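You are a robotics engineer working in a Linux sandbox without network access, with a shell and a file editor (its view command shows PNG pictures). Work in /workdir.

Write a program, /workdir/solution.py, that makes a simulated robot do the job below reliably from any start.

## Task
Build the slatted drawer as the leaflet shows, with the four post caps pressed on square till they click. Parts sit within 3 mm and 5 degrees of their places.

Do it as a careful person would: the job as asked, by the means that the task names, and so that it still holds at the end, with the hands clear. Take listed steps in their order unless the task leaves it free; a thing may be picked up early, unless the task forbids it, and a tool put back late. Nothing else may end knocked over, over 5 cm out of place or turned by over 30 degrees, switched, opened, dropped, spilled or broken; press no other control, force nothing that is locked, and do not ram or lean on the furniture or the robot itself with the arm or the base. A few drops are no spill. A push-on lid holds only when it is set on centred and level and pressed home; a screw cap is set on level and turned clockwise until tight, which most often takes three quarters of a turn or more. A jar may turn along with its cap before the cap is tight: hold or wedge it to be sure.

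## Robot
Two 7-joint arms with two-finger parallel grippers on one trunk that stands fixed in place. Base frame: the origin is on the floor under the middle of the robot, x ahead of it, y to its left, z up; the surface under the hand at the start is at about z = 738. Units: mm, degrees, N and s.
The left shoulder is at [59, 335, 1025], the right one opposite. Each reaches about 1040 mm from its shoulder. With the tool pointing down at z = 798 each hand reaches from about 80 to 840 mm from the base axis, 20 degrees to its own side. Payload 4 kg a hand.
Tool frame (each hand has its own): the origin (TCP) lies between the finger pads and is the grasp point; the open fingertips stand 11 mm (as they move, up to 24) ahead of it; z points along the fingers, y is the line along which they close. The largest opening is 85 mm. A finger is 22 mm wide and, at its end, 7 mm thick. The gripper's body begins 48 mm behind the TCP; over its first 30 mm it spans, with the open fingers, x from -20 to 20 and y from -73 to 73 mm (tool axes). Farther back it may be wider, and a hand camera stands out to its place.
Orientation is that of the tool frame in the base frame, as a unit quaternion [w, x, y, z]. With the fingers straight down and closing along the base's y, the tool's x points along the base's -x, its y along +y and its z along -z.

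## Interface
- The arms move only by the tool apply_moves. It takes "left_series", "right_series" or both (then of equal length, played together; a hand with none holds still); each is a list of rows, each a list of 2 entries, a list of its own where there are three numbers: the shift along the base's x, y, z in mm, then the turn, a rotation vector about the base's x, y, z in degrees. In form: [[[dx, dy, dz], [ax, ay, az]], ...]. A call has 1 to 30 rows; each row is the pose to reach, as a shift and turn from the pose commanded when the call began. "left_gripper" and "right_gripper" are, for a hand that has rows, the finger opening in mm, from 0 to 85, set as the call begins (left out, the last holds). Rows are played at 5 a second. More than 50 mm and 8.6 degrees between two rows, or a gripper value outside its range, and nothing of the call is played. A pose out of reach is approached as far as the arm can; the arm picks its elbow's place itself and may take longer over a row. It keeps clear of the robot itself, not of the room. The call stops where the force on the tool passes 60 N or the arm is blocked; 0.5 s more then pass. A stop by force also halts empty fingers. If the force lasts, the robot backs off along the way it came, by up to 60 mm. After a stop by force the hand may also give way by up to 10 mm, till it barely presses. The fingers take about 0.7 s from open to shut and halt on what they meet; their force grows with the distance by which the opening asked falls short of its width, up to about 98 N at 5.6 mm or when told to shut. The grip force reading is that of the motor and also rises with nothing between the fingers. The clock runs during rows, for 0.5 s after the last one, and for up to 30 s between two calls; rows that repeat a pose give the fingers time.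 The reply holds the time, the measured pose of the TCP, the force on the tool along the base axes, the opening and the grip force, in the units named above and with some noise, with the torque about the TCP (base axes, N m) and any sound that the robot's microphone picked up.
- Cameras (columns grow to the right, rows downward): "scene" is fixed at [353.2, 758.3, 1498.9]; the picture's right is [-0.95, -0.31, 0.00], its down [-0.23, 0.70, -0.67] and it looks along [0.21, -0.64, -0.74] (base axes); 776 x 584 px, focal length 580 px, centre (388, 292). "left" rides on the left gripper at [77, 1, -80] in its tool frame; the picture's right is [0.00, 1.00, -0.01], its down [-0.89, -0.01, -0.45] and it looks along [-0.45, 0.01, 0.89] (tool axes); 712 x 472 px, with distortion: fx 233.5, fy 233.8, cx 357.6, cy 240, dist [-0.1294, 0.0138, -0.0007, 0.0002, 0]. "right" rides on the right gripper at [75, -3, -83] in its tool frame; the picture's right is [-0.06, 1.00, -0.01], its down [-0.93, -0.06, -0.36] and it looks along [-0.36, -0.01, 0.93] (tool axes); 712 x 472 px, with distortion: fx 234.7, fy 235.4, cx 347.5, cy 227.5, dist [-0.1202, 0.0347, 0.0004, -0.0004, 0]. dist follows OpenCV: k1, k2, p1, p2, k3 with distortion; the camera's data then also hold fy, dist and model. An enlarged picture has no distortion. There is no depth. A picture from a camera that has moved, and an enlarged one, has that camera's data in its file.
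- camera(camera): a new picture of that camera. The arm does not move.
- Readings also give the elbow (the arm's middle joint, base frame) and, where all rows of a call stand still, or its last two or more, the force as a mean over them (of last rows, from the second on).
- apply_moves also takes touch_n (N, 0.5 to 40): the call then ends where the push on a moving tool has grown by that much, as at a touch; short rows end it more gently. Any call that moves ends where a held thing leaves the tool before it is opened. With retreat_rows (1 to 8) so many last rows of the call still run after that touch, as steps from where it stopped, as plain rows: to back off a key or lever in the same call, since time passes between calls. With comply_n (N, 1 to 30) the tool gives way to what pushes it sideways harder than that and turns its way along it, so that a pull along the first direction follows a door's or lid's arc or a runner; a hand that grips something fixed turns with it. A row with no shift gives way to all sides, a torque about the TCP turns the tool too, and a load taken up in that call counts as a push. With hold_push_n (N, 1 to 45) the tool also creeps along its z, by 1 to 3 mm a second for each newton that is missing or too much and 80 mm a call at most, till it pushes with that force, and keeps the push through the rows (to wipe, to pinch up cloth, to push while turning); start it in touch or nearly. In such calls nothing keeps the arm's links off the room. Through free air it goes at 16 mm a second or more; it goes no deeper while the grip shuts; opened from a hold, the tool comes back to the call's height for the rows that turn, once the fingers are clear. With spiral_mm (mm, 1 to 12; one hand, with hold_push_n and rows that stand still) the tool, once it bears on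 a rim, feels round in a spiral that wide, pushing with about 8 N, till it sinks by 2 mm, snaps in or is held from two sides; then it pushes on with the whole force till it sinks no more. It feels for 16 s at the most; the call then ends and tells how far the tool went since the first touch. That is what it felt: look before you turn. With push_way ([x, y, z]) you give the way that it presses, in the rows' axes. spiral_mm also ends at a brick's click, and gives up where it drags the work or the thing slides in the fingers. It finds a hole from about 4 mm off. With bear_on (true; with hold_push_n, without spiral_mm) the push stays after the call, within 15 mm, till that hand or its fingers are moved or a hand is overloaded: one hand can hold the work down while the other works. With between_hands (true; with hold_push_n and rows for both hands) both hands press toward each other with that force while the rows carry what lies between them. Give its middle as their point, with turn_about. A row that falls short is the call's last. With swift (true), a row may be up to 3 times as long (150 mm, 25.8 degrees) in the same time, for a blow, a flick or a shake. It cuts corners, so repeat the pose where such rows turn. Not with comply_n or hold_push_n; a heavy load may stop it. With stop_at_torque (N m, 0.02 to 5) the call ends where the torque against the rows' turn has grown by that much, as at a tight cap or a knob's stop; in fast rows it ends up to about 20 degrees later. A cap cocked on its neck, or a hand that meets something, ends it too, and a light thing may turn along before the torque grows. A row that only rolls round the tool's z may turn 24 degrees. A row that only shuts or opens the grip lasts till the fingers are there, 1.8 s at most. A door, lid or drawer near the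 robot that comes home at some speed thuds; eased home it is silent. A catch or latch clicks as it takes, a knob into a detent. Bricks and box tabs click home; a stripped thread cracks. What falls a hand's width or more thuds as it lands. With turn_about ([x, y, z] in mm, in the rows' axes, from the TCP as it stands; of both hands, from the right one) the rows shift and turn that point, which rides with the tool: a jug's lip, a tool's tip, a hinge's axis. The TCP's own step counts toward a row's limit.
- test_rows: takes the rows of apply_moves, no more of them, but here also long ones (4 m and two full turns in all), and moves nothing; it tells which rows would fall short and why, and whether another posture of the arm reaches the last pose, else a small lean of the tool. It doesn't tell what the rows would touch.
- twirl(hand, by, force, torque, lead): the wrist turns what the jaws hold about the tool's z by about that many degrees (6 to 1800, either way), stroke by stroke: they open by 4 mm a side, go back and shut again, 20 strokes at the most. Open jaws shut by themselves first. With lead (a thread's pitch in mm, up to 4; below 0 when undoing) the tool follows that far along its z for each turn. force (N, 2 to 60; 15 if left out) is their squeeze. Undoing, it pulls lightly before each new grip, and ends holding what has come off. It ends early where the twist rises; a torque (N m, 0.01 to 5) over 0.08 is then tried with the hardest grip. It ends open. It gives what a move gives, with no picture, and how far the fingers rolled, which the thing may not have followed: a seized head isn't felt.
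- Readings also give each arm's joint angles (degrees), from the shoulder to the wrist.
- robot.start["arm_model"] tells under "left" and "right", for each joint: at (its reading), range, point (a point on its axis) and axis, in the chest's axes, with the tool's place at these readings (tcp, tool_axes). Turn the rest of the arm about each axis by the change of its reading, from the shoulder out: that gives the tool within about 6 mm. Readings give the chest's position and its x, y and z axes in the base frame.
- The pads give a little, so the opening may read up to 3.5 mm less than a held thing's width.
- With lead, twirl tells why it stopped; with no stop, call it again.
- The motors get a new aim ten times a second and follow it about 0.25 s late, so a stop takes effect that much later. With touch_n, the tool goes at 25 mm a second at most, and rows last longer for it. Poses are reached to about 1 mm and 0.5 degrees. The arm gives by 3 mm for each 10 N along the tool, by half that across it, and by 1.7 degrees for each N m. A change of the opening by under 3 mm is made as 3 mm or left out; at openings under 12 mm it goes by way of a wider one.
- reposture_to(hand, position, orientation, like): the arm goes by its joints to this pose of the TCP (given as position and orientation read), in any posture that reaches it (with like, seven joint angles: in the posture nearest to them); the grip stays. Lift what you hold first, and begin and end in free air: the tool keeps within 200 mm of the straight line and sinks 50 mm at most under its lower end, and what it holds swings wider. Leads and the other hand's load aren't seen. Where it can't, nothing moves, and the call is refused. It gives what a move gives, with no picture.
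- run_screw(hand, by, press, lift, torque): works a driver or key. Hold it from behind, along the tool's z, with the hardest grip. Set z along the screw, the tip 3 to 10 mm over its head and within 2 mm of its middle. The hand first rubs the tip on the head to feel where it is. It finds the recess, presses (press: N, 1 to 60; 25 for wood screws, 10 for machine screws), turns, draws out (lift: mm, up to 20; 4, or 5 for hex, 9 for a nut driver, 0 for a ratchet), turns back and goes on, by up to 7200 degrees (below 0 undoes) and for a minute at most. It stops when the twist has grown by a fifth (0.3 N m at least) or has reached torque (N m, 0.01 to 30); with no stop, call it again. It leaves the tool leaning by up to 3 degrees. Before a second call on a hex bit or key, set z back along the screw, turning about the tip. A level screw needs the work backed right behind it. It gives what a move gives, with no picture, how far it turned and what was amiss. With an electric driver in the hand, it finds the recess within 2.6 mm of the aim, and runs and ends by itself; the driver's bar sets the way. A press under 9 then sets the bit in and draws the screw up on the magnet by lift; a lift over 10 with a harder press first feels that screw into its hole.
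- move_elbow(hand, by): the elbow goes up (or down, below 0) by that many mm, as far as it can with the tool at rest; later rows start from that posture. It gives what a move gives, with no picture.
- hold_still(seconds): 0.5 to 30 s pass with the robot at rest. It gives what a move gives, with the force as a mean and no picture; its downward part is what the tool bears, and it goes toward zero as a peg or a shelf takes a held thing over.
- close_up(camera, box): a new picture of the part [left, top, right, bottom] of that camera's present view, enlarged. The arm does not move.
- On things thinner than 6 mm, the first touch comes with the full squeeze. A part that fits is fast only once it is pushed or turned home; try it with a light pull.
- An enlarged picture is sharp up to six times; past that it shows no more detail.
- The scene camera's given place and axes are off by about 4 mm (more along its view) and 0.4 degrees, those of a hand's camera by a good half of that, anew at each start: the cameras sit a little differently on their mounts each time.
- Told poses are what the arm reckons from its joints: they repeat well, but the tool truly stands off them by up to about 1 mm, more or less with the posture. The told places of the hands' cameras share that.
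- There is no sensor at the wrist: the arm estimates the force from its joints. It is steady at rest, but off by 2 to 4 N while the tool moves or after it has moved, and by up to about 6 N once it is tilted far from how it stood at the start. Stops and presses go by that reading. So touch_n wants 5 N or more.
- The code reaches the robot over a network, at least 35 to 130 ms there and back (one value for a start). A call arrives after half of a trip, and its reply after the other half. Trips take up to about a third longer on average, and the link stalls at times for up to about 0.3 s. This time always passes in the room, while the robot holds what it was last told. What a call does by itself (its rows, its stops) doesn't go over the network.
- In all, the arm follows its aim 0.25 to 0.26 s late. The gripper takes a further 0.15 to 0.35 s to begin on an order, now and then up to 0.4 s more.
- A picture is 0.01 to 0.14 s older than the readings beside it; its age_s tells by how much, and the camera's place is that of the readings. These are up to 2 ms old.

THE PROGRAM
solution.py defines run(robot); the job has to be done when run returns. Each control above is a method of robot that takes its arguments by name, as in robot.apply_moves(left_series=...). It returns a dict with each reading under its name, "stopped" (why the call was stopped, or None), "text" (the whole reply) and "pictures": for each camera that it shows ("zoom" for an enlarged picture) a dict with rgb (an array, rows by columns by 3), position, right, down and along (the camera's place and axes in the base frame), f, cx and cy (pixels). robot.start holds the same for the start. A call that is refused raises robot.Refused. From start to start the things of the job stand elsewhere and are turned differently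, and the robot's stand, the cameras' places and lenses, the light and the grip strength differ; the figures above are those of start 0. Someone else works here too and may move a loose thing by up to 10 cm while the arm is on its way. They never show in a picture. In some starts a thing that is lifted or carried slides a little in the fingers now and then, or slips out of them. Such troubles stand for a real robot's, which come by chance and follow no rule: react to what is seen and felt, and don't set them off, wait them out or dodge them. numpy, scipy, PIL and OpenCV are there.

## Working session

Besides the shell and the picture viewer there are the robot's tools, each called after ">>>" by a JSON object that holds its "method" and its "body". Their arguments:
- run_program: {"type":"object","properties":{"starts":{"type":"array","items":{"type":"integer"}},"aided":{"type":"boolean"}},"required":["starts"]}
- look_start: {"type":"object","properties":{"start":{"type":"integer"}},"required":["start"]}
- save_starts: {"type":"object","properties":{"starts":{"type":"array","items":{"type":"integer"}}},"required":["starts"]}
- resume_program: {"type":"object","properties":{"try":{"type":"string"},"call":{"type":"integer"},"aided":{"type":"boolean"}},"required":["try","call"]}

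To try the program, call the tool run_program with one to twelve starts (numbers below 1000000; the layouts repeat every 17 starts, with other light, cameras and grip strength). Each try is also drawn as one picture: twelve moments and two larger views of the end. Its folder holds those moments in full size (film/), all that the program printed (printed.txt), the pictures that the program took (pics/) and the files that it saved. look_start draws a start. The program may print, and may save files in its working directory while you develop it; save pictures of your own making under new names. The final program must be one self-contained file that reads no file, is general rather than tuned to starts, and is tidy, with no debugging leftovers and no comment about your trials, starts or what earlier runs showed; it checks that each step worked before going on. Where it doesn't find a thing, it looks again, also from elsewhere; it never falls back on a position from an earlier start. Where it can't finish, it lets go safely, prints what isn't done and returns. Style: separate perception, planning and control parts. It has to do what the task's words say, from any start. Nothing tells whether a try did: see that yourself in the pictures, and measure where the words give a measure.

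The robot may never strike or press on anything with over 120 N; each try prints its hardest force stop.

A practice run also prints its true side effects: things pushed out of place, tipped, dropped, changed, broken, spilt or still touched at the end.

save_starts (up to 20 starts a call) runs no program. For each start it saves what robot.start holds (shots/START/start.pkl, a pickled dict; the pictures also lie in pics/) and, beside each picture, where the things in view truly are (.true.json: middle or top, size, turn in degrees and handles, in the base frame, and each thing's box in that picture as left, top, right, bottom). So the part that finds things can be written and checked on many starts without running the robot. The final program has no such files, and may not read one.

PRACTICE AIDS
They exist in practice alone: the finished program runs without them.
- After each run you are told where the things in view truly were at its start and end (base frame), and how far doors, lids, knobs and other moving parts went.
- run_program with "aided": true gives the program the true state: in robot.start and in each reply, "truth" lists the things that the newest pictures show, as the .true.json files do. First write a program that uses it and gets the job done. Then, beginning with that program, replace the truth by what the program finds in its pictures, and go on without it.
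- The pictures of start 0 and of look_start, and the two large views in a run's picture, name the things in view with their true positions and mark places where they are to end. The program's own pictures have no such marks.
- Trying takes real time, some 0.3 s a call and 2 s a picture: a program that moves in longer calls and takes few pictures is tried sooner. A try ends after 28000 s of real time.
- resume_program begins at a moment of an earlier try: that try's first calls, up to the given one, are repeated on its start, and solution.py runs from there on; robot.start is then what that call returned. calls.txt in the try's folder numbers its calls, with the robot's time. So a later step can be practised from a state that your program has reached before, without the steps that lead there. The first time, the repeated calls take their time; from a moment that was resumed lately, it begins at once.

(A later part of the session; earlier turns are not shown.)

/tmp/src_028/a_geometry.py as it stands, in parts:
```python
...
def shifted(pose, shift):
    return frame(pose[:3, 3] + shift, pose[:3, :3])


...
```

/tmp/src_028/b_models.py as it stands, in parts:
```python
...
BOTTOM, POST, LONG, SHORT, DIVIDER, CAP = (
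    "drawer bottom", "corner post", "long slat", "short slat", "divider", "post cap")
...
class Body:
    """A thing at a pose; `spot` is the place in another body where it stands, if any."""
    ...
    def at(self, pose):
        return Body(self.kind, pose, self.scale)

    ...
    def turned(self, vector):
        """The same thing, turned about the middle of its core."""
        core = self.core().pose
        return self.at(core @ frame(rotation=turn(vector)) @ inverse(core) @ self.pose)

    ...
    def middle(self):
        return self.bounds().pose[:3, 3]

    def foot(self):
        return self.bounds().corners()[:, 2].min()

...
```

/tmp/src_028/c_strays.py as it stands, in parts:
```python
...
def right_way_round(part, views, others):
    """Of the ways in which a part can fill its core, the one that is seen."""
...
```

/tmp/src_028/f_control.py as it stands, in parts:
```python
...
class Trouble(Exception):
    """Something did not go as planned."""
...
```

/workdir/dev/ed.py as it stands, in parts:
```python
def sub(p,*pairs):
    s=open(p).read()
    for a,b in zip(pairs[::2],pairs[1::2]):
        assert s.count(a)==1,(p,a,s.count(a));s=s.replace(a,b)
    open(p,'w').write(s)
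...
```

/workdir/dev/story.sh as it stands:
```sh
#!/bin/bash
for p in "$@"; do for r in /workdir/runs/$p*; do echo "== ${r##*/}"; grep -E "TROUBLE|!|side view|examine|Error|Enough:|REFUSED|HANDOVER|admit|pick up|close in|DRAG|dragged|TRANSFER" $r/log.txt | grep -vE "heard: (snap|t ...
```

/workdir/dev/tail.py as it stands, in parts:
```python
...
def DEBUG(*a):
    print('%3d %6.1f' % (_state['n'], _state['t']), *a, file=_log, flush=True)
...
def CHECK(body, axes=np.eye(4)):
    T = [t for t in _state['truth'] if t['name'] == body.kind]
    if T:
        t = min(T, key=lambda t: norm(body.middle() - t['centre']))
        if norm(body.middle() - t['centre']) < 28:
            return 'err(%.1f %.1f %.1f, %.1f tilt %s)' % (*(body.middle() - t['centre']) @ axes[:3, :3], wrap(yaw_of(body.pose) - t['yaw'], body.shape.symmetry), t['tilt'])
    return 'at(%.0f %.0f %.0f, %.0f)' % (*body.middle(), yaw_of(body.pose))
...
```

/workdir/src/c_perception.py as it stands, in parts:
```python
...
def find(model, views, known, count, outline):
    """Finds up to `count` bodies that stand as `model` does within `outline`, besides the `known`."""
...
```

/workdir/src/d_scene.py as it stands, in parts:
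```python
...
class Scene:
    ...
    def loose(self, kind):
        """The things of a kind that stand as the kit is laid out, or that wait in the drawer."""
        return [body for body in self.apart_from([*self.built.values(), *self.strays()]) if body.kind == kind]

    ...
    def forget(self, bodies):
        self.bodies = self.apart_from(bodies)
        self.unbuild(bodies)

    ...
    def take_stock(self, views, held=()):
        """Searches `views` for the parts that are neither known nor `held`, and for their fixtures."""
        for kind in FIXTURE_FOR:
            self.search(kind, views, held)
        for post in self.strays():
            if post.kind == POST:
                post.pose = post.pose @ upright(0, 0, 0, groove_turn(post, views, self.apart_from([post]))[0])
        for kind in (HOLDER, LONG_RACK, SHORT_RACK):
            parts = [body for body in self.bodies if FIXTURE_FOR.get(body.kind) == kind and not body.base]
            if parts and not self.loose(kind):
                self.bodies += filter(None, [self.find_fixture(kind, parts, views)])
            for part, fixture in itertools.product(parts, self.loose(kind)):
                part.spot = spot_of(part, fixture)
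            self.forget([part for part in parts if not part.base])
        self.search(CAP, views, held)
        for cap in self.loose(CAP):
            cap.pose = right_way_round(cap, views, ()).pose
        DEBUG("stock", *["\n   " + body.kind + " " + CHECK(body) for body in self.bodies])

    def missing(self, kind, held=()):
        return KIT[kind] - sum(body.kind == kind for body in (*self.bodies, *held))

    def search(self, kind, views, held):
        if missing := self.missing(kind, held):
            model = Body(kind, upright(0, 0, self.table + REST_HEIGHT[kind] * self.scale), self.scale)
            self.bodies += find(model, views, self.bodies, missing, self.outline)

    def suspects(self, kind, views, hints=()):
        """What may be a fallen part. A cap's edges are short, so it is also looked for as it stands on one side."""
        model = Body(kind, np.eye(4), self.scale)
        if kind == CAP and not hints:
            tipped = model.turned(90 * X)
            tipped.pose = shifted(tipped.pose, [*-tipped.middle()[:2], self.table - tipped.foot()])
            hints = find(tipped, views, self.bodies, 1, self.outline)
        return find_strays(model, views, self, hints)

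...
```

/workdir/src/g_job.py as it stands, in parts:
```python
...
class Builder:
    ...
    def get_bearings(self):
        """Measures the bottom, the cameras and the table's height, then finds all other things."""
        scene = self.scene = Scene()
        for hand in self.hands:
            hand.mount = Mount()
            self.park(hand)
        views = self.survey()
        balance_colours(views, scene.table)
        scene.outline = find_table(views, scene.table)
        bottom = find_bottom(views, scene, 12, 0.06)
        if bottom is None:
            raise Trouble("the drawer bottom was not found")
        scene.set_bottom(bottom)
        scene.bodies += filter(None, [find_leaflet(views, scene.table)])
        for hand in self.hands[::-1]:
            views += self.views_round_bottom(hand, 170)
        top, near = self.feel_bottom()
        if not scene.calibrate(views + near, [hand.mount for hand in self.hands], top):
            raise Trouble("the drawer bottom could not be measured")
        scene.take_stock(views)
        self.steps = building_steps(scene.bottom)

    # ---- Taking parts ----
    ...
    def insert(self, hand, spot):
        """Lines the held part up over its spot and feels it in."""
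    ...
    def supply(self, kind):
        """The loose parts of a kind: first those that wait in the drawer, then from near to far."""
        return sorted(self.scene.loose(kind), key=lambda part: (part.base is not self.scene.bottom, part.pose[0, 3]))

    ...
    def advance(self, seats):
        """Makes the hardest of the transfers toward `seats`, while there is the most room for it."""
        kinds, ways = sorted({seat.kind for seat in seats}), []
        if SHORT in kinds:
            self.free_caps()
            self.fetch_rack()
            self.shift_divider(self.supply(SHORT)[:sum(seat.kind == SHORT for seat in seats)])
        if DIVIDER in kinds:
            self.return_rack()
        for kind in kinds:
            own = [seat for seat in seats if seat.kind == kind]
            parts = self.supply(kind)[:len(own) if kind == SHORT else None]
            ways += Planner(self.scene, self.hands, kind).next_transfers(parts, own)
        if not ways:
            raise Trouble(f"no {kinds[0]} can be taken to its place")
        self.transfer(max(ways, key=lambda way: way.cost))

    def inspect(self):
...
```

```bash
cd /workdir && cat src/e_planning.py
```

```text
# ======================================================================================
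# Planning
# ======================================================================================

ROW_SHIFT, ROW_TURN = 42.0, 7.8     # the longest row in free air
HOVER = 20.0                        # a carried part waits this far over its opening
MEETING_HEIGHT = 270.0              # over the table, where the hands meet
STANDOFF = 70.0                     # a hand nears the other one in a straight line from this far
LOOK = 22.0                         # the fingertips wait this far over a part


class Arm:
    """What one arm can reach, judged in its elbow-up posture."""
    UPPER, FORE, HAND = 420.8, 314.4, 309.5
    FAR, NEAR, ZENITH = 724.0, 275.0, 370.0

    def __init__(self, side, start):
        self.sign = 1 if side == "left" else -1
        self.shoulder = np.add(start["arm_model"][side]["point"][1], start["chest position"])

    def wrist(self, pose):
        return pose[:3, 3] - self.HAND * pose[:3, 2] - self.shoulder

    def posture(self, pose):
        """The seven joint angles."""
        wrist, upper, fore = self.wrist(pose), self.UPPER, self.FORE
        span = np.clip(norm(wrist), upper - fore + 1, upper + fore - 1)
        rise = np.degrees(np.arccos((upper ** 2 + span ** 2 - fore ** 2) / (2 * upper * span)))
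        bend = np.degrees(np.arccos((span ** 2 - upper ** 2 - fore ** 2) / (2 * upper * fore)))
        pitch = angle_between(Z, wrist) - rise
        rest = turn(-(pitch + bend) * Y) @ turn(-heading(wrist) * Z) @ pose[:3, :3]
        return np.array([-self.sign * heading(wrist), pitch, 0, bend, self.sign * heading(rest[:, 2]),
                         angle_between(Z, rest[:, 2]), -self.sign * heading(rest[2])])

    def span(self, height):
        """How near and how far from the shoulder's axis the wrist may be at a height.

        The near limit also keeps the upper arm off the vertical, where the shoulder would flip.
        """
        far, near, zenith = (np.sqrt(max(radius ** 2 - rise ** 2, 0)) for radius, rise in (
            (self.FAR, height), (self.NEAR, height), (self.ZENITH, height - self.UPPER)))
        return max(near, zenith), far

    def clamp(self, pose):
        """The nearest pose at the same height that is in reach."""
        wrist = self.wrist(pose)
        out = wrist * (X + Y)
        return shifted(pose, unit(out) * np.clip(norm(out), *self.span(wrist[2])) - out)

    def strain(self, pose):
        """A cost that grows toward the arm's limits and is infinite beyond them."""
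        wrist = self.wrist(pose)
        near, far = self.span(wrist[2])
        slack = min(norm(wrist[:2]) - near, far - norm(wrist[:2]))
        if slack < 0:
            return np.inf
        swivel, bend, roll = np.abs(self.posture(pose)[4:])
        if swivel > 110 or not 15 < bend < 111 or roll > 152:
            return np.inf
        return 2 * ramp(slack, 25, 0) + 2 * ramp(roll, 110, 152) + 2 * ramp(bend, 30, 15)

    def poses_between(self, start, goal, roll):
        """Closely spaced poses that keep the last joint, now at `roll`, within its range."""
        def coordinates(pose, roll):
            lean, spin = lean_and_spin(pose[:3, :3])
            near = heading(self.wrist(pose)) - self.sign * roll
            return np.array([*pose[:3, 3], *lean, near + wrap(spin - near)])

        a, b = coordinates(start, roll), coordinates(goal, self.posture(goal)[6])
        count = int(max(norm(b[:3] - a[:3]) / 30, norm(b[3:] - a[3:]) / 8)) + 2
        return [tool_pose(c[:3], c[6], c[3:6]) for c in np.linspace(a, b, count)]


class Solid:
    """Boxes, with points along their edges, for measuring clearances."""

    def __init__(self, boxes):
        self.boxes = boxes
        self.extents = np.array([np.sort(box.corners(), axis=0)[[0, -1]] for box in boxes])
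        self.points = np.vstack([box.outline(np.clip(box.half.min() / 2, 4, 12)) for box in boxes])

    @staticmethod
    def hand(gap, held=None):
        """A hand and what it holds, in the tool frame."""
        return Solid(finger_boxes(gap) + HOUSING_BOXES + (held.boxes() if held else []))

    def clearance(self, other, pose, enough=30.0):
        """The least distance, up to `enough`, to `other` placed at `pose`."""
        for solid, points in ((self, carry(pose, other.points)), (other, carry(inverse(pose), self.points))):
            low, high = solid.extents[:, 0] - max(enough, 0), solid.extents[:, 1] + max(enough, 0)
            points = points[np.all((points > low.min(axis=0)) & (points < high.max(axis=0)), axis=1)]
            if len(points):
                near = np.all((points.max(axis=0) > low) & (points.min(axis=0) < high), axis=1)
                enough = min([enough] + [solid.boxes[k].distance(points).min() for k in np.flatnonzero(near)])
        return enough


@cache
def gripping_hand(opening, width):
    """The room that a hand needs to close from `opening` on `width`, in the tool frame."""
    return Solid(finger_boxes(opening) + finger_boxes(width) + HOUSING_BOXES)


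def room_of(bodies, boxes=()):
    return Solid([*boxes, *(box for body in bodies
                            for box in (body.boxes() if body.kind in (POST, LONG, SHORT) else [body.bounds()]))])


def plan_route(arm, start, goal, roll, hull, room, floor):
    """Poses up, across and down again, with `hull` above `floor` and clear of `room`."""
    across = arm.poses_between(start, goal, roll)
    arch = np.sin(np.linspace(0, np.pi, len(across)))
    routes = []
    for rise, pull in ((0, 0), (40, 0), (0, 90), (40, 160), (90, 60), (150, 0), (150, 120)):
        lifts = [max(0, floor + rise - carry(pose, hull.points)[:, 2].min()) for pose in across]
        route = [raised(start, lift) for lift in np.arange(25, lifts[0] - 10, 25)]
        route += [shifted(pose, lift * Z - pull * bow * X) for pose, lift, bow in zip(across, lifts, arch)]
        route += [raised(goal, lift) for lift in np.arange(25, lifts[-1] - 10, 25)[::-1]]
        route = [arm.clamp(pose) for pose in route]
        wanted = min(room.clearance(hull, pose, 25.0) for pose in (start, goal))
        spare = min(room.clearance(hull, pose) for pose in route) - wanted
        routes.append((spare, route + [goal]))
        if spare > -1:
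            break
    return max(routes, key=lambda pair: pair[0])[1]


def pace(path):
    """Rows along a path that start and end gently."""
    steps = [max(np.divide(difference(a, b), (ROW_SHIFT, ROW_TURN))) for a, b in zip(path, path[1:])]
    marks = np.cumsum([0, *steps]) + 1e-6 * np.arange(len(path))
    for count in itertools.count(1):
        speeds = np.minimum(1, 0.35 * np.minimum(np.arange(count) + 1, count - np.arange(count)))
        if speeds.sum() >= marks[-1]:
            break
    places = np.interp(np.cumsum(speeds) / speeds.sum() * marks[-1], marks, np.arange(len(path)))
    return [blend(path[int(at)], path[int(np.ceil(at))], at % 1) for at in places]


@dataclass
class Grip:
    """A way to hold a part: the tool's pose in the part's frame."""
    pose: np.ndarray
    width: float
    opening: float
    cost: float


GRIP_FLOOR = {POST: 66.5, LONG: 22.0, SHORT: 22.0, DIVIDER: 53.0, CAP: 2.5}
GRIP_WIDTH = {POST: 26.0, LONG: 8.0, SHORT: 8.0, DIVIDER: 8.0, CAP: 30.0}
GRIP_OFFSETS = {LONG: (0, 22, -22, 55, -55), SHORT: (0, 22, -22), DIVIDER: (0, 22, -22)}
PAD = 11.0      # half a finger's width


def grips_on(part):
    """Grips from above, tilted about the line along which the fingers close."""
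    width, own = GRIP_WIDTH[part.kind] * part.scale, Solid(part.at(np.eye(4)).boxes())
    housing = Solid(HOUSING_BOXES)
    spins = (0, 180) if part.kind in GRIP_OFFSETS else (0, 90, 180, 270)
    grips = []
    for spin, tilt, offset in itertools.product(spins, range(-40, 41, 10), GRIP_OFFSETS.get(part.kind, (0,))):
        lean = turn(tilt * Y)
        level = GRIP_FLOOR[part.kind] * part.scale + PAD * np.abs(lean[2]).sum()
        pose = (upright(0, 0, level, spin) @ frame(offset * part.scale * X, lean @ FINGERS_DOWN)
                @ frame((PAD - fingertip(width)) * Z))
        if own.clearance(housing, pose) > 5:
            grips.append(Grip(pose, width, width + (14 if width < 15 else 18), abs(offset) / 8 + (tilt / 12) ** 2))
    return grips


def grips_round(part):
    """Grips from all sides, for a part that lies anyhow."""
    core, own, axes = part.at(np.eye(4)).core(), Solid(part.at(np.eye(4)).boxes()), np.eye(3)
    housing, grips = Solid(HOUSING_BOXES), []
    for closing, approach, along in itertools.permutations(range(3)):
        overhang = 4.5 if (part.kind, closing, along) == (DIVIDER, 2, 0) else 0     # keeps off the tab
        width, extent, slack = 2 * core.half[closing], 2 * core.half[approach], core.half[along] + overhang - PAD
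        fingers, count = Solid(finger_boxes(width + 2)), int(slack / 16)
        depths = {min(extent - 2.2, 2 * PAD), np.clip(extent - 2.2, 1.4 * PAD, 2 * PAD)} if width < 81 else ()
        for depth, way, spin, tilt, step in itertools.product(
                depths, (1, -1), (1, -1), range(-45, 46, 15), range(-count, count + 1)):
            y, z, lean = spin * axes[closing], way * axes[approach], turn(tilt * Y)
            offset = step * slack / max(count, 1)
            inward = depth - extent / 2 - PAD * np.abs(lean[2]).sum()
            pose = (core.pose @ frame(offset * axes[along] + inward * z, np.column_stack([np.cross(y, z), y, z]) @ lean)
                    @ frame((PAD - fingertip(width)) * Z))
            if own.clearance(fingers, pose, 1) > 0 and own.clearance(housing, pose, 6) > 5:
                cost = abs(offset) / 25 + (tilt / min(depth, 15)) ** 2 + 15 / depth
                grips.append(Grip(pose, width, min(width + 11, 85), cost))
    return sorted(grips, key=lambda grip: grip.cost)


def clear_height(spot):
    """How far over `spot` a part is free of it."""
    return HOVER + (spot.depth * spot.base.scale if spot and spot.base else 0)


@dataclass
class Transfer:
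    hand: object    # None where the part already stands as it should
    part: Body
    grip: Grip
    spot: Spot
    seat: Spot      # the seat that this fills; None for a stopover
    cost: float


def cheapest(transfers):
    """The cheapest of the transfers that can be made, or None."""
    return min((way for way in transfers if np.isfinite(way.cost)), key=lambda way: way.cost, default=None)


class Planner:
    """Chooses hands, grips and, where no grip serves at both ends, a place to regrip."""
    REGRIP_COST = 10.0

    def __init__(self, scene, hands, kind, grips=None):
        self.scene, self.hands = scene, hands
        self.grips = grips or grips_on(Body(kind, np.eye(4), scene.scale))
        self.rooms, self.crowdings, self.tables = {}, {}, {}

    def crowding(self, pose, grip, part):
        """A cost that grows as the hand that grips a part at `pose` nears things other than `part`."""
        tool, hull = pose @ grip.pose, gripping_hand(grip.opening, grip.width)
        key = (tuple(np.round(tool[:3], 2).flat), part)
        if key not in self.crowdings:
            if part not in self.rooms:
                self.rooms[part] = room_of(self.scene.apart_from([part]))
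            clear = self.rooms[part].clearance(hull, tool)
            low = carry(tool, hull.points)[:, 2].min() - min(self.scene.table, pose[2, 3])
            self.crowdings[key] = 12 / clear if clear > 2 and low > 0.5 else np.inf
        return self.crowdings[key]

    def wariness(self, tool):
        """A cost for doing again what went wrong before."""
        return 2.5 * sum(max(difference(tool, other)) < 25 for other in self.scene.mishaps)

    def strains(self, pose, lift):
        """For each hand and grip, the cost of holding a part at `pose` and `lift` higher."""
        return np.array([[grip.cost + max(hand.arm.strain(raised(pose @ grip.pose, up)) for up in (0, lift))
                          for grip in self.grips] for hand in self.hands])

    def costs(self, pose, lift, part):
        key = (pose.tobytes(), lift, part)
        if key not in self.tables:
            table = self.strains(pose, lift)
            for k in np.flatnonzero(np.isfinite(table).any(axis=0)):
                table[:, k] += self.crowding(pose, self.grips[k], part) + self.wariness(pose @ self.grips[k].pose)
            self.tables[key] = table
        return self.tables[key]

    def pick_costs(self, part):
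        if part not in self.scene.bodies:
            return np.zeros(1)
        return self.costs(part.pose, max(clear_height(part.spot), 55), part)

    def put_costs(self, part, spot):
        close = part in self.scene.bodies and norm(part.pose[:3, 3] - spot.pose[:3, 3]) < 150
        return self.costs(spot.pose, max(clear_height(spot), 45), part if close else None)

    def transfer(self, part, spot, seat=None, rest=0.0):
        costs = self.pick_costs(part) + self.put_costs(part, spot) + rest
        hand, grip = np.unravel_index(np.argmin(costs), costs.shape)
        return Transfer(self.hands[hand], part, self.grips[grip], spot, seat, costs.min())

    def first_transfer(self, part, seat, regrip=True):
        """The first transfer on the cheapest way of `part` to `seat`."""
        goals = seat.turns(part.shape.symmetry)
        for goal in goals:
            if part.base is seat.base and max(difference(goal.pose, part.pose)) < 8:
                return Transfer(None, part, None, goal, seat, 0.0)
        ways = [self.transfer(part, goal, seat) for goal in goals]
        if regrip and min(way.cost for way in ways) > self.REGRIP_COST + self.pick_costs(part).min():
            ends = np.min([self.put_costs(part, goal) for goal in goals], axis=0)
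            for stop in self.scene.stopovers(seat):
                onward = (self.put_costs(part, stop) + ends).min() + self.REGRIP_COST
                ways.append(self.transfer(part, stop, None, onward))
        return min(ways, key=lambda way: way.cost)

    def next_transfers(self, parts, seats):
        """Shares `parts` out among `seats`; returns the first transfers that can be made now."""
        chosen = []
        for regrip in (False, True) if parts else ():
            ways = [[self.first_transfer(part, seat, regrip) for seat in seats] for part in parts]
            pairs = linear_sum_assignment([[min(way.cost, 1e3) ** 2 for way in row] for row in ways])
            chosen = [ways[i][k] for i, k in zip(*pairs)]
            if max(way.cost for way in chosen) < 1.5 * self.REGRIP_COST:
                break
        return [way for way in chosen
                if np.isfinite(way.cost) and self.scene.occupant(way.spot) in (None, way.part)]

    def put_by(self, part):
        """The easiest way of a part to a place where it can wait, if there is any."""
        return cheapest(self.transfer(part, spot) for spot in self.scene.stores(part.kind, part.middle()))


def way_out_for(cap, scene, hands):
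    """A transfer to more room for a cap that the drawer's walls would hem in; None if it can stay."""
    if scene.bottom.bounds().distance(cap.middle()) > 70:
        return None
    now, later = Planner(scene, hands, CAP), Planner(scene.finished(), hands, CAP)
    costs = {spot: later.put_costs(cap, spot).min() for spot in scene.stores(CAP, cap.middle())}
    return cheapest(now.transfer(cap, spot, None, cost)
                    for spot, cost in costs.items() if cost + 3 < later.pick_costs(cap).min())


def meeting(arms, tools, height):
    """Where in mid-air a part lets two arms take their `tools` poses, given in its frame.

    Returns the strain and the part's pose. The hands come down from both sides in a V.
    """
    down = unit(sum(tool[:3, 2] for tool in tools))
    aside = unit(sum(-arm.sign * tool[:3, 2] for arm, tool in zip(arms, tools)))
    centred = frame(rotation=np.array([np.cross(down, aside), aside, -down])) @ frame(-tools[0][:3, 3])
    options = []
    for x, pitch, yaw in itertools.product((520, 440, 600), (-15, 0, -35), (0, 25, -25)):
        pose = frame((x, 0, height), turn(yaw * Z) @ turn(pitch * Y)) @ centred
        strain = sum(arm.strain(pose @ tool) for arm, tool in zip(arms, tools))
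        if np.isfinite(strain):
            strain += sum(arm.strain(backed(pose @ tool, STANDOFF)) for arm, tool in zip(arms, tools))
        options.append((strain, pose))
        if strain < 0.5:
            break
    return min(options, key=lambda option: option[0])


class Relay:
    """Plans how a part goes from hand to hand until it is held so that it can be put in."""

    def __init__(self, scene, hands, part, seats):
        self.scene, self.hands, self.part = scene, hands, part
        self.grips = grips_round(part)
        planner = Planner(scene, hands, part.kind)
        stops = scene.stopovers(seats[0]) if seats else scene.stores(part.kind, part.middle())
        costs = np.min([np.full((len(hands), len(planner.grips)), np.inf),
                        *(planner.put_costs(part, goal) for seat in seats for goal in seat.turns(part.shape.symmetry)),
                        *(planner.put_costs(part, stop) + planner.REGRIP_COST for stop in stops)], axis=0)
        tops = part.at(np.eye(4)).ways_up()
        self.last_grips = {hand: [replace(planner.grips[k], pose=top.pose @ planner.grips[k].pose)
                                  for k in np.argsort(row)[:30] if np.isfinite(row[k]) for top in tops]
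                           for hand, row in zip(hands, costs)}

    def meet(self, giver, hold, taker, grip):
        """The part's pose in which `taker` can take it with `grip`, if there is any."""
        hulls = [gripping_hand(each.opening, each.width) for each in (hold, grip)]
        if (55 < angle_between(hold.pose[:3, 2], grip.pose[:3, 2]) < 175
                and hulls[0].clearance(hulls[1], inverse(hold.pose) @ grip.pose, 4) > 2.5):
            strain, pose = meeting([giver.arm, taker.arm], [hold.pose, grip.pose], self.scene.table + MEETING_HEIGHT)
            if np.isfinite(strain):
                return pose
        return None

    def hand_over(self, giver, hold, legs):
        """The other hand's grip and the part's pose for the first of so many hand-overs, or None."""
        taker = self.hands[giver is self.hands[0]]
        for grip in self.last_grips[taker] if legs == 1 else self.grips[:40]:
            pose = self.meet(giver, hold, taker, grip)
            if pose is not None and (legs == 1 or self.hand_over(taker, grip, legs - 1)):
                return grip, pose
        return None

    def pick_up(self):
        """The hand and the grip with which to take the part from where it lies, or None."""
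        options = []
        for hand in self.hands:
            for grips, counts in ((self.last_grips[hand], (0,)), (self.grips, (1, 2))):
                costs = Planner(self.scene, [hand], self.part.kind, grips).pick_costs(self.part)[0]
                options += [(cost + 8 * legs, legs, hand, grip)
                            for cost, grip in zip(costs, grips) if np.isfinite(cost) for legs in counts]
        for cost, legs, hand, grip in sorted(options, key=lambda option: option[0])[:40]:
            if not legs or self.hand_over(hand, grip, legs):
                DEBUG("  pick up", self.part.kind, hand.side, round(cost - 8 * legs, 1), "legs", legs, "width", round(grip.width), "lean", round(angle_between((self.part.pose @ grip.pose)[:3, 2], -Z)), len(options) // 2)
                return hand, grip
        return None


def side_views(board, pads):
    """Tool poses, in a held board's frame, from which a camera looks along the closing line of the `pads`."""
    middle = inverse(board.pose) @ frame(board.middle(), pads[:3, :3])
    return [middle @ frame(rotation=turn(face * X) @ turn(spin * Z)) @ frame((-36, 0, -150))
            for face in (90, -90) for spin in (0, 180)]


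def free_slides(scene, part, ways, most):
    """The shortest paths, of up to `most` strides along `ways`, on which a fallen part meets nothing."""
    room, lying, middle = room_of(scene.apart_from([part])), room_of([part]), part.middle()
    squeeze = min(room.clearance(lying, frame(3 * Z)) - 2.5, 1)
    margin = min(within(scene.outline, middle), 80)
    paths, tried = [[np.zeros(3)]], {(0, 0, 0)}
    for path in paths:
        for shift in path[-1] + 15 * ways if len(path) <= most else ():
            if (tuple(np.round(shift)) not in tried and within(scene.outline, middle + shift) >= margin
                    and room.clearance(lying, frame(shift + 3 * Z), 2) > squeeze):
                paths.append(path + [shift])
            tried.add(tuple(np.round(shift)))
    return paths[1:]


def ways_into_the_open(scene, arms, part):
    """Where fingertips can bear on a fallen part, each with a slide that gives it room; the best first."""
    box, up = part.bounds(), part.uppermost()
    middle, end = part.middle(), box.half.max() * box.pose[:3, np.argmax(box.half)]
    ways = turn(np.outer((0, 180, 90, 270), Z)) @ unit(end * (X + Y) + 1e-3 * X)
    if angle_between(up, Z) > 35 or part.foot() > scene.table + 4:
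        # Fingers on its top would slip, or drag what it lies on: a short push frees one end instead.
        return [(middle - np.sign(end @ path[1]) * end - 1.6 * PAD * unit(path[1]), path)
                for path in free_slides(scene, part, ways[:2], 4)[::-1]]
    flat, options = part.levelled(), []
    room, laid = room_of(scene.apart_from([part])), room_of([flat])
    for path in free_slides(scene, part, ways, 24):
        clear = room.clearance(laid, frame(path[-1] + (scene.table - flat.foot()) * Z), 40)
        reach = min(norm((middle + path[-1] - arm.shoulder)[:2]) for arm in arms)
        if clear > 2:
            options.append((len(path) + 250 / clear + ((reach - 440) / 100) ** 4, path))
    top = middle + (flat.top() - flat.foot()) / 2 * up
    return [(top, path) for _, path in sorted(options, key=lambda option: option[0])[:20]]


def fingertip_path(scene, hands, part, place, shifts):
    """The hand and its poses for setting shut fingertips at a `place` on `part` and moving them, or None."""
    room, options = room_of(scene.apart_from([part])), []
    leans = [np.zeros(3)] + [angle * turn(way * Z) @ X for angle in (14, 28) for way in range(0, 360, 45)]
    for hand, spin, lean in itertools.product(hands, range(0, 360, 30), leans):
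        pose = backed(tool_pose(place, yaw_of(part.pose) + spin, lean), fingertip(0))
        path = [shifted(pose, shift) for shift in shifts]
        options.append((norm(lean) / 5 + max(map(hand.arm.strain, [raised(pose, 40), *path[::-3]])), hand, path))
    for cost, hand, path in sorted(options, key=lambda option: option[0]):
        if np.isfinite(cost) and all(room.clearance(gripping_hand(0, 0), pose, 4) > 3 for pose in path):
            return hand, path
    return None


def plan_drag(scene, hands, part):
    ways = ways_into_the_open(scene, [hand.arm for hand in hands], part)
    return next(filter(None, (fingertip_path(scene, hands, part, *way) for way in ways)), None)


def slide_motions(rack, distance, yaw):
    """The steps of an arc square to a rack's slots, the only way that a part in it can lead it."""
    shares = np.linspace(0, 1, int(max(abs(distance) / 5, abs(yaw) / 2)) + 2)[1:]
    halves = [upright(0, 0, 0, share * yaw / 2) for share in shares]
    return [rack.pose @ half @ frame(share * distance * Y) @ half @ inverse(rack.pose)
            for share, half in zip(shares, halves)]


def slide_nearer(scene, hands, farthest):
    """The slide that brings a rack's `farthest` part within reach; no steps if it can stay."""
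    group, planner = scene.group(farthest), Planner(scene, hands, farthest.kind)
    rack, room, load = group[0], room_of(scene.apart_from(group)), room_of(group)
    best, best_cost = [], planner.strains(farthest.pose, 55).min() - 7
    for distance, yaw in itertools.product(range(0, 140, 10), sorted(range(-32, 33, 8), key=abs)):
        motions = slide_motions(rack, -distance * np.sign(rack.pose[0, 1]), yaw)
        cost = distance / 60 + abs(yaw) / 12
        if cost < best_cost:
            cost += planner.strains(motions[-1] @ farthest.pose, 55).min()
        if cost < best_cost and min(room.clearance(load, motion) for motion in motions[::-3]) > 5:
            best, best_cost = motions, cost
    return best


def slide_back(scene, rack, home):
    """The slide of a rack toward `home`, as far as its way is free; no steps if it is as good as there."""
    group, yaw = scene.group(rack), wrap(yaw_of(home) - yaw_of(rack.pose), 180)
    room, load = room_of(scene.apart_from(group)), room_of(group)
    distance = carry(inverse(rack.pose @ upright(0, 0, 0, yaw / 2)), home[:3, 3])[1]
    motions = list(itertools.takewhile(lambda motion: room.clearance(load, motion) > 2,
                                       slide_motions(rack, distance, yaw)))
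    return motions if len(motions) > 3 else []
```

```bash
cd /workdir && cat dev/x6.py dev/state.py | head -60; cat dev/build.sh; sed -n 488,494p runs/030_start289/calls.txt; sed -n 733,737p runs/030_start290/calls.txt
```

```text
# experiment: goes on from the state that an earlier try had (for resume_program at an apply_moves of a survey)
import glob
_init = Builder.__init__
def _resumed(self, robot):
    now = robot.start
    for f in glob.glob('/workdir/dev/states/*.pkl'):
        t, position, start, s = pickle.load(open(f, 'rb'))
        if norm(np.subtract(position, now['left_position'] + now['right_position'])) < 1.5 and abs(t - now['t']) < 8: break
    else: raise RuntimeError('no state %s' % now['t'])
    DEBUG('STATE', f); robot.start = start; _init(self, robot); S = self.scene
    S.table, S.scale, S.outline = s['table'], s['scale'], s['outline']; S.bodies = [Body(*b[:3]) for b in s['bodies']]; S.bottom = S.bodies[0]
    self.steps = building_steps(S.bottom)
    for b, t in zip(S.bodies, s['bodies']):
        p = t[3]; b.spot = p and Spot(p[0], None if p[1] is None else S.bodies[p[1]], p[2], p[3])
        if t[4]: S.built[min((q for st in self.steps for q in st if q.kind == b.kind), key=lambda q: norm(q.pose[:3, 3] - b.pose[:3, 3]))] = b
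    S.forget([b for i, b in enumerate(S.bodies) if any(o.coincides(b) for o in S.bodies[:i])])
    for h in self.hands:
        h.reply = now; h.aim = h.pose; h.opening = h.gap; c, l, _, gap = s['hands'][h.side]; h.mount.correction = c
        if l: h.load = Body(*l, S.scale); h.grip = Grip(inverse(l[1]), gap, min(85, gap + 12), 0); h.opening = 0
Builder.__init__ = _resumed
class Enough(Exception): pass
_advance = Builder.advance
def advance(self, seats):
    if not self.scene.strays() and not any(self.scene.missing(k) for k in KIT): raise Enough('ALL PARTS ARE BACK')
    _advance(self, seats)
Builder.advance = advance
# state.py RUN AFTER -> saves the state at the first survey after that call; prints the call to resume at
exec(open('/workdir/dev/replay.py').read())
os.makedirs('dev/states',exist_ok=True)
for run,after in zip(sys.argv[1::2],sys.argv[2::2]):
    T=load_tape(run)
    i=next(i for i,(n,k,r) in enumerate(T) if i>int(after) and n=='close_up' and r['snap']['where'][0]=='survey')
    j=max(j for j in range(i) if T[j][0]=='apply_moves');r=T[j][2]
    pickle.dump((r['t'],r['left_position']+r['right_position'],decode(T[0][2]),T[i][2]['snap']),open(f'dev/states/{run}_{j}.pkl','wb'));print(run,j,r['t'])
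#!/bin/bash
# build.sh -> final solution.py ; build.sh dev [extra] -> with the development harness
cd /workdir
if [ "$1" = dev ]; then cat src/*.py dev/tail.py ${2:+dev/$2.py} > solution.py; else cat src/*.py | grep -v '^ *DEBUG(' > solution.py; fi
python3 dev/names.py; python3 -c "compile(open('solution.py').read(),'solution.py','exec')" && wc -l solution.py
488 928.3 s apply_moves
489 930.3 s apply_moves
490 931.0 s apply_moves
491 932.6 s apply_moves
492 933.9 s apply_moves
493 934.0 s close_up
494 937.5 s apply_moves
733 1451.2 s apply_moves
734 1452.7 s apply_moves
735 1454.0 s apply_moves
736 1454.1 s close_up
737 1457.3 s apply_moves
```

```bash
cd /workdir && sed -i "s/h.mount.correction = c$/h.mount.correction = c; h.mount.gains = s.get('gains', {}).get(h.side, h.mount.gains)/" dev/x6.py && OMP_NUM_THREADS=1 python3 dev/state.py 030_start289 493 030_start290 736 && dev/build.sh dev x6
```

```text
030_start289 495 939.4
030_start290 738 1459.2
2727 solution.py
```

>>> {"method": "resume_program", "body": {"try": "030_start289", "call": 495, "aided": true}}

```text
start 289: the program ran to its end; ended at 1145 s after 106 calls; force stops 0; side effects: none; picture: runs/031_start289/film.png
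truly, at the start (base frame, mm): drawer bottom middle [531.0, 40.0, 747.0], turned -85.0 degrees; corner post middle [680.0, -174.0, 798.0], turned 140.0 degrees; corner post middle [645.0, -216.0, 798.0], turned 44.0 degrees; corner post middle [610.0, -258.0, 798.0], turned -40.0 degrees; corner post middle [575.0, -300.0, 798.0], turned -42.0 degrees; long slat middle [432.0, 406.0, 771.0], turned 74.0 degrees; long slat middle [463.0, 397.0, 771.0], turned 74.0 degrees; long slat middle [494.0, 389.0, 771.0], turned 74.0 degrees; long slat middle [525.0, 380.0, 771.0], turned 74.0 degrees; short slat middle [694.0, 316.0, 771.0], turned 71.0 degrees; short slat middle [725.0, 305.0, 771.0], turned 71.0 degrees; short slat middle [755.0, 294.0, 771.0], turned 71.0 degrees; short slat middle [785.0, 284.0, 771.0], turned 71.0 degrees; divider middle [816.0, 273.0, 795.0], turned 71.0 degrees; post cap middle [564.0, -158.0, 745.0], turned -4.0 degrees; post cap middle [326.0, -105.0, 745.0], turned 94.0 degrees
truly, at the end (base frame, mm): drawer bottom middle [531.0, 40.0, 747.0], turned -85.0 degrees; corner post middle [587.0, 155.0, 796.0], turned -175.0 degrees; corner post middle [607.0, -62.0, 796.0], turned 95.0 degrees; corner post middle [474.0, -75.0, 796.0], turned 5.0 degrees; corner post middle [454.0, 143.0, 796.0], turned -85.0 degrees; long slat middle [464.0, 34.0, 820.0], turned -85.0 degrees; long slat middle [464.0, 34.0, 777.0], turned -85.0 degrees; long slat middle [597.0, 47.0, 777.0], turned -85.0 degrees; long slat middle [597.0, 46.0, 820.0], turned -85.0 degrees; short slat middle [521.0, 149.0, 777.0], turned 5.0 degrees; short slat middle [541.0, -69.0, 777.0], turned -175.0 degrees; short slat middle [521.0, 149.0, 820.0], turned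 5.0 degrees; short slat middle [541.0, -68.0, 820.0], turned -175.0 degrees; divider middle [530.0, 40.0, 785.0], turned -175.0 degrees; post cap middle [474.0, -75.0, 848.0], turned -175.0 degrees; post cap middle [454.0, 143.0, 848.0], turned 95.0 degrees
tion.py", line 2725, in advance
    if not self.scene.strays() and not any(self.scene.missing(k) for k in KIT): raise Enough('ALL PARTS ARE BACK')
                                                                                ^^^^^^^^^^^^^^^^^^^^^^^^^^^^^^^^^^
<run_path>.Enough: ALL PARTS ARE BACK
```

>>> {"method": "resume_program", "body": {"try": "030_start290", "call": 738, "aided": true}}

```text
start 290: the program ran to its end; ended at 1717 s after 144 calls; force stops 0; side effects: none; picture: runs/032_start290/film.png
truly, at the start (base frame, mm): drawer bottom middle [581.0, 165.0, 746.0], turned -70.0 degrees; corner post middle [488.0, 8.0, 796.0], turned 11.0 degrees; corner post middle [498.0, -46.0, 796.0], turned -174.0 degrees; corner post middle [508.0, -100.0, 796.0], turned 7.0 degrees; corner post middle [517.0, -153.0, 796.0], turned 101.0 degrees; long slat middle [383.0, 415.0, 769.0], turned 104.0 degrees; long slat middle [414.0, 423.0, 769.0], turned 104.0 degrees; long slat middle [445.0, 431.0, 769.0], turned 104.0 degrees; long slat middle [475.0, 438.0, 769.0], turned -76.0 degrees; short slat middle [598.0, 427.0, 769.0], turned 96.0 degrees; short slat middle [630.0, 430.0, 769.0], turned 96.0 degrees; short slat middle [661.0, 433.0, 769.0], turned 96.0 degrees; short slat middle [693.0, 436.0, 769.0], turned 96.0 degrees; divider middle [726.0, 426.0, 793.0], turned 96.0 degrees; post cap middle [423.0, 184.0, 744.0], turned -98.0 degrees; post cap middle [607.0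, -162.0, 744.0], turned 21.0 degrees
truly, at the end (base frame, mm): drawer bottom middle [579.0, 163.0, 746.0], turned -70.0 degrees; corner post middle [555.0, 39.0, 794.0], turned 20.0 degrees; corner post middle [480.0, 243.0, 794.0], turned -70.0 degrees; corner post middle [679.0, 84.0, 794.0], turned 110.0 degrees; corner post middle [604.0, 288.0, 794.0], turned -160.0 degrees; long slat middle [642.0, 186.0, 817.0], turned 110.0 degrees; long slat middle [517.0, 141.0, 817.0], turned 110.0 degrees; long slat middle [641.0, 187.0, 775.0], turned 110.0 degrees; long slat middle [517.0, 141.0, 775.0], turned -70.0 degrees; short slat middle [617.0, 62.0, 775.0], turned -160.0 degrees; short slat middle [542.0, 265.0, 775.0], turned -160.0 degrees; short slat middle [618.0, 62.0, 817.0], turned -160.0 degrees; short slat middle [542.0, 265.0, 817.0], turned -160.0 degrees; divider middle [579.0, 163.0, 784.0], turned -160.0 degrees; post cap middle [421.0, 168.0, 751.0], turned -164.0 degrees; post cap middle [555.0, 39.0, 846.0], turned 21.0 degrees
tion.py", line 2725, in advance
    if not self.scene.strays() and not any(self.scene.missing(k) for k in KIT): raise Enough('ALL PARTS ARE BACK')
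                                                                                ^^^^^^^^^^^^^^^^^^^^^^^^^^^^^^^^^^
<run_path>.Enough: ALL PARTS ARE BACK
```

```bash
cd /workdir && for r in 031_start289 032_start290; do grep -E '^ *[0-9]+ ' runs/$r/log.txt | grep -v "confirm\|find " | cut -c1-170 | head -40; grep "   post cap" runs/$r/log.txt | grep -v '^ *[0-9]'; done
```

```text
  0  939.4 STATE /workdir/dev/states/030_start289_495.pkl
 34  974.4   track drawer bottom 0.88 0.86 [-0.1 0.5 -1.4 | 0.0 -0.2 -0.0] [0.1 0.1 0.1] 
 34  974.4   track post holder 0.95 0.91 [0.1 0.1 1.5 | 0.0 -0.1 0.0] [0.2 0.2 0.3] 
 34  974.4   track long rack 0.93 0.9 [-0.0 -0.0 -0.6 | 0.0 0.0 -0.0] [0.2 0.2 0.3] 
 34  974.4   track short rack 0.91 0.88 [-0.1 0.0 -0.3 | -0.0 -0.0 0.0] [0.2 0.2 0.3] 
 34  974.4   track post cap 0.83 0.64 [-7.3 2.3 0.0 | 0.0 0.0 -1.2] [2.5 2.  0.7] 
 34  974.4   hole [0.016 0.085]
 34  974.4 stock 
 52 1014.7   track drawer bottom 0.89 0.88 [-0.1 0.1 -1.2 | 0.1 0.1 -0.0] [0.1 0.1 0.1] 
 70 1057.8   track drawer bottom 0.88 0.87 [-0.1 0.1 -1.4 | -0.0 0.0 -0.0] [0.1 0.1 0.1] 
 88 1101.2   track drawer bottom 0.89 0.88 [0.1 -0.0 -1.4 | 0.0 -0.0 -0.0] [0.1 0.1 0.1] 
106 1144.5   track drawer bottom 0.89 0.88 [0.0 -0.0 -1.4 | 0.0 -0.0 0.0] [0.1 0.1 0.1] 
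106 1144.5 Traceback (most recent call last):
106 1144.5 END cpu 12 n=15 worst shift 1.7 corner post yaw 0 corner post tilt 180 short slat
   post cap at(608 -62 847, 95) 
   post cap err(-0.0 0.4 -1.1, 0.3 tilt 0) 
   post cap at(606 -286 745, 87) 
   post cap err(-0.4 0.8 -1.2, 0.3 tilt 0)
  0 1459.2 STATE /workdir/dev/states/030_start290_738.pkl
 34 1493.8   track drawer bottom 0.88 0.87 [0.3 0.2 -2.0 | -0.0 0.4 0.2] [0.1 0.1 0.2] 
 34 1493.8   track post holder 0.94 0.92 [0.0 0.0 0.2 | -0.0 0.0 0.0] [0.1 0.1 0.3] 
 34 1493.8   track long rack 0.89 0.89 [0.1 0.1 -0.7 | 0.0 0.0 0.0] [0.2 0.2 0.3] 
 34 1493.8   track short rack 0.94 0.91 [0.1 0.1 -0.2 | 0.0 -0.0 0.0] [0.2 0.2 0.3] 
 34 1493.8   track post cap 1.0 0.99 [-5.3 -3.2 -0.0 | -0.0 0.0 1.1] [2.7 0.5 0.7] 
 34 1493.8   hole [0.086 0.085]
 34 1493.8 stock 
 53 1534.7   track drawer bottom 0.88 0.85 [-0.2 0.2 -1.4 | 0.0 0.3 0.0] [0.1 0.1 0.1] 
 72 1578.7   track drawer bottom 0.88 0.84 [0.1 -0.2 -1.3 | -0.0 0.0 0.0] [0.1 0.1 0.1] 
 91 1623.0   track drawer bottom 0.88 0.84 [0.0 0.0 -1.4 | -0.0 -0.0 -0.0] [0.1 0.1 0.1] 
110 1667.3   track drawer bottom 0.88 0.84 [-0.1 0.1 -1.4 | 0.0 -0.0 0.0] [0.1 0.1 0.1] 
110 1667.3 TROUBLE no post cap can be taken to its place
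144 1716.5   track drawer bottom 0.89 0.88 [-0.2 0.1 -1.3 | 0.1 -0.2 -0.1] [0.1 0.1 0.1] 
144 1716.5   track post holder 0.88 0.86 [0.2 -0.2 1.6 | 0.1 0.1 -0.0] [0.1 0.1 0.2] 
144 1716.5   track long rack 0.9 0.9 [0.2 -0.3 -0.1 | -0.0 -0.0 -0.0] [0.3 0.2 0.4] 
144 1716.5   track short rack 0.93 0.91 [-0.4 -0.1 -0.2 | 0.0 0.0 -0.1] [0.2 0.2 0.3] 
144 1716.5   hole [0.082 0.085]
144 1716.5 stock 
144 1716.5 Traceback (most recent call last):
144 1716.5 END cpu 27 n=15 worst shift 134.2 post cap yaw 4 post cap tilt 180 long slat
   post cap at(732 432 744, 96) 
   post cap at(480 243 844, 20) 
   post cap err(-0.7 -0.4 -1.3, -0.9 tilt 0) 
   post cap at(605 288 844, 110)
   post cap at(480 243 845, 20) 
   post cap err(-0.9 -0.4 -1.4, -0.9 tilt 0) 
   post cap at(604 288 844, 110) 
   post cap at(735 433 743, 96)
```

```bash
cd /workdir && python3 - <<'E'
import sys; sys.path.insert(0,'dev')
from ed import sub
sub('src/d_scene.py','''        """What may be a fallen part. A cap's edges are short, so it is also looked for as it stands on one side."""
        model = Body(kind, np.eye(4), self.scale)
        if kind == CAP and not hints:
            tipped = model.turned(90 * X)
            tipped.pose = shifted(tipped.pose, [*-tipped.middle()[:2], self.table - tipped.foot()])
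            hints = find(tipped, views, self.bodies, 1, self.outline)
''','''        """What may be a missing part. A cap has no long edges, so its footprints are looked for too."""
        model = Body(kind, np.eye(4), self.scale)
        if kind == CAP and not hints:
            ways = [way.at(shifted(way.pose, [*-way.middle()[:2], self.table - way.foot()]))
                    for way in (model, model.turned(90 * X))]
            hints = [cap for way in ways for cap in find(way, views, self.bodies, 1, self.outline)]
''','''        """Searches `views` for the parts that are neither known nor `held`, and for their fixtures."""
''','''        """Searches `views` for the posts and boards that are neither known nor `held`, and for their fixtures."""
''','''        self.search(CAP, views, held)
        for cap in self.loose(CAP):
            cap.pose = right_way_round(cap, views, ()).pose
        DEBUG("stock", *["\\n   " + body.kind + " " + CHECK(body) for body in self.bodies])
''','''        DEBUG("stock", *["\\n   " + body.kind + " " + CHECK(body) for body in self.bodies])

    def find_caps(self, views):
        self.search(CAP, views, ())
        for cap in self.loose(CAP):
            cap.pose = right_way_round(cap, views, ()).pose
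        DEBUG("caps", *["\\n   " + body.kind + " " + CHECK(body) for body in self.bodies if body.kind == CAP])
''')
sub('src/g_job.py','''        scene.take_stock(views)
        self.steps''','''        scene.take_stock(views)
        scene.find_caps(views)
        self.steps''','''        if not ways:
            raise Trouble(f"no {kinds[0]} can be taken to its place")
''','''        if not ways:
            self.scene.forget([part for part in self.supply(kinds[0]) if not part.base])
            raise Trouble(f"no {kinds[0]} can be taken to its place")
''')
E
sed -i 's/^class Enough.*//; /^_advance/,$d' dev/x6.py; sed -i 's/^    self.steps = building_steps(S.bottom)$/    self.steps = building_steps(S.bottom); self.inspect = lambda: None/' dev/x6.py; dev/build.sh dev x6
```

```text
2727 solution.py
```

>>> {"method": "resume_program", "body": {"try": "030_start289", "call": 495, "aided": true}}

```text
start 289: the program ran to its end; ended at 1428 s after 251 calls; force stops 0; side effects: none; picture: runs/033_start289/film.png
truly, at the start (base frame, mm): drawer bottom middle [531.0, 40.0, 747.0], turned -85.0 degrees; corner post middle [680.0, -174.0, 798.0], turned 140.0 degrees; corner post middle [645.0, -216.0, 798.0], turned 44.0 degrees; corner post middle [610.0, -258.0, 798.0], turned -40.0 degrees; corner post middle [575.0, -300.0, 798.0], turned -42.0 degrees; long slat middle [432.0, 406.0, 771.0], turned 74.0 degrees; long slat middle [463.0, 397.0, 771.0], turned 74.0 degrees; long slat middle [494.0, 389.0, 771.0], turned 74.0 degrees; long slat middle [525.0, 380.0, 771.0], turned 74.0 degrees; short slat middle [694.0, 316.0, 771.0], turned 71.0 degrees; short slat middle [725.0, 305.0, 771.0], turned 71.0 degrees; short slat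 middle [755.0, 294.0, 771.0], turned 71.0 degrees; short slat middle [785.0, 284.0, 771.0], turned 71.0 degrees; divider middle [816.0, 273.0, 795.0], turned 71.0 degrees; post cap middle [564.0, -158.0, 745.0], turned -4.0 degrees; post cap middle [326.0, -105.0, 745.0], turned 94.0 degrees
truly, at the end (base frame, mm): drawer bottom middle [531.0, 40.0, 747.0], turned -85.0 degrees; corner post middle [587.0, 155.0, 796.0], turned -175.0 degrees; corner post middle [607.0, -62.0, 796.0], turned 95.0 degrees; corner post middle [474.0, -75.0, 796.0], turned 5.0 degrees; corner post middle [454.0, 143.0, 796.0], turned -85.0 degrees; long slat middle [464.0, 34.0, 820.0], turned -85.0 degrees; long slat middle [464.0, 34.0, 777.0], turned -85.0 degrees; long slat middle [597.0, 47.0, 777.0], turned -85.0 degrees; long slat middle [597.0, 46.0, 820.0], turned -85.0 degrees; short slat middle [521.0, 149.0, 777.0], turned 5.0 degrees; short slat middle [541.0, -69.0, 777.0], turned -175.0 degrees; short slat middle [521.0, 149.0, 820.0], turned 5.0 degrees; short slat middle [541.0, -68.0, 820.0], turned -175.0 degrees; divider middle [530.0, 40.0, 785.0], turned -175.0 degrees; post cap middle [474.0, -75.0, 848.0], turned -175.0 degrees; post cap middle [454.0, 143.0, 848.0], turned 95.0 degrees
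Not done: no post cap can be taken to its place. Not in place: 1 x post cap
```

>>> {"method": "resume_program", "body": {"try": "030_start290", "call": 738, "aided": true}}

```text
start 290: the program ran to its end; ended at 1731 s after 161 calls; force stops 0; side effects: none; picture: runs/034_start290/film.png
truly, at the start (base frame, mm): drawer bottom middle [581.0, 165.0, 746.0], turned -70.0 degrees; corner post middle [488.0, 8.0, 796.0], turned 11.0 degrees; corner post middle [498.0, -46.0, 796.0], turned -174.0 degrees; corner post middle [508.0, -100.0, 796.0], turned 7.0 degrees; corner post middle [517.0, -153.0, 796.0], turned 101.0 degrees; long slat middle [383.0, 415.0, 769.0], turned 104.0 degrees; long slat middle [414.0, 423.0, 769.0], turned 104.0 degrees; long slat middle [445.0, 431.0, 769.0], turned 104.0 degrees; long slat middle [475.0, 438.0, 769.0], turned -76.0 degrees; short slat middle [598.0, 427.0, 769.0], turned 96.0 degrees; short slat middle [630.0, 430.0, 769.0], turned 96.0 degrees; short slat middle [661.0, 433.0, 769.0], turned 96.0 degrees; short slat middle [693.0, 436.0, 769.0], turned 96.0 degrees; divider middle [726.0, 426.0, 793.0], turned 96.0 degrees; post cap middle [423.0, 184.0, 744.0], turned -98.0 degrees; post cap middle [607.0, -162.0, 744.0], turned 21.0 degrees
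truly, at the end (base frame, mm): drawer bottom middle [577.0, 163.0, 746.0], turned -72.0 degrees; corner post middle [548.0, 40.0, 794.0], turned 18.0 degrees; corner post middle [481.0, 246.0, 794.0], turned -72.0 degrees; corner post middle [673.0, 81.0, 794.0], turned 109.0 degrees; corner post middle [606.0, 287.0, 794.0], turned -162.0 degrees; long slat middle [639.0, 185.0, 817.0], turned 108.0 degrees; long slat middle [514.0, 143.0, 817.0], turned 108.0 degrees; long slat middle [639.0, 184.0, 775.0], turned 108.0 degrees; long slat middle [514.0, 143.0, 775.0], turned -72.0 degrees; short slat middle [610.0, 61.0, 775.0], turned -162.0 degrees; short slat middle [543.0, 266.0, 775.0], turned -162.0 degrees; short slat middle [610.0, 61.0, 817.0], turned -162.0 degrees; short slat middle [543.0, 266.0, 817.0], turned -162.0 degrees; divider middle [577.0, 164.0, 784.0], turned -162.0 degrees; post cap middle [673.0, 81.0, 846.0], turned 19.0 degrees; post cap middle [548.0, 40.0, 846.0], turned 19.0 degrees
The drawer is built, and all four caps have clicked.
```

```bash
cd /workdir && N=30 dev/story.sh 033 034
```

```text
== 033_start289
 34  974.4 TROUBLE no post cap can be taken to its place
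 77 1055.1   admit post cap 0.93 0 at(565 120 761, 104)
 77 1055.1 TROUBLE no post cap can be taken to its place
121 1146.0   admit post cap 0.93 0 at(565 120 760, 104)
121 1146.0 TROUBLE no post cap can be taken to its place
164 1233.4   admit post cap 0.94 0 at(565 120 760, -76)
164 1233.4 TROUBLE no post cap can be taken to its place
207 1323.0   admit post cap 0.94 0 at(565 120 760, 104)
207 1323.0 TROUBLE no post cap can be taken to its place
250 1413.0   admit post cap 0.93 0 at(565 120 760, -76)
250 1413.0 TROUBLE no post cap can be taken to its place
== 034_start290
 34 1494.0 TROUBLE no post cap can be taken to its place
 77 1567.4   admit post cap 0.99 90 err(-0.9 -0.5 0.1, -25.6 tilt 90)
 77 1567.4   pick up post cap right 1.9 legs 1 width 13 lean 0 22
 82 1585.1   close in post cap 0.99 [-0.2 0.1 0.4 | -0.1 1.0 -0.0] err(-0.9 0.3 0.3, -3.8 tilt 90) 
 86 1592.4 HANDOVER post cap right [609.   6. 994.] 90
 92 1608.3   close in post cap 1.0 [-1.2 -0.8 -0.1 | -0.1 1.3 0.8] err(-0.1 0.0 0.3, -28.4 tilt 125) 
 97 1616.7 TRANSFER post cap left tilt 0 cost 4.2 seat [-116.  -71.   91.]
101 1628.8 TROUBLE a cap is held upside down
135 1668.0 HANDOVER post cap left [ 520.  -12. 1006.] 170
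142 1690.6   close in post cap 0.99 [0.1 1.0 -1.3 | -0.2 1.4 -0.5] err(-0.1 -0.7 -0.3, -18.8 tilt 95) 
147 1699.3 TRANSFER post cap right tilt 10 cost 8.3 seat [-116.  -71.   91.]
```

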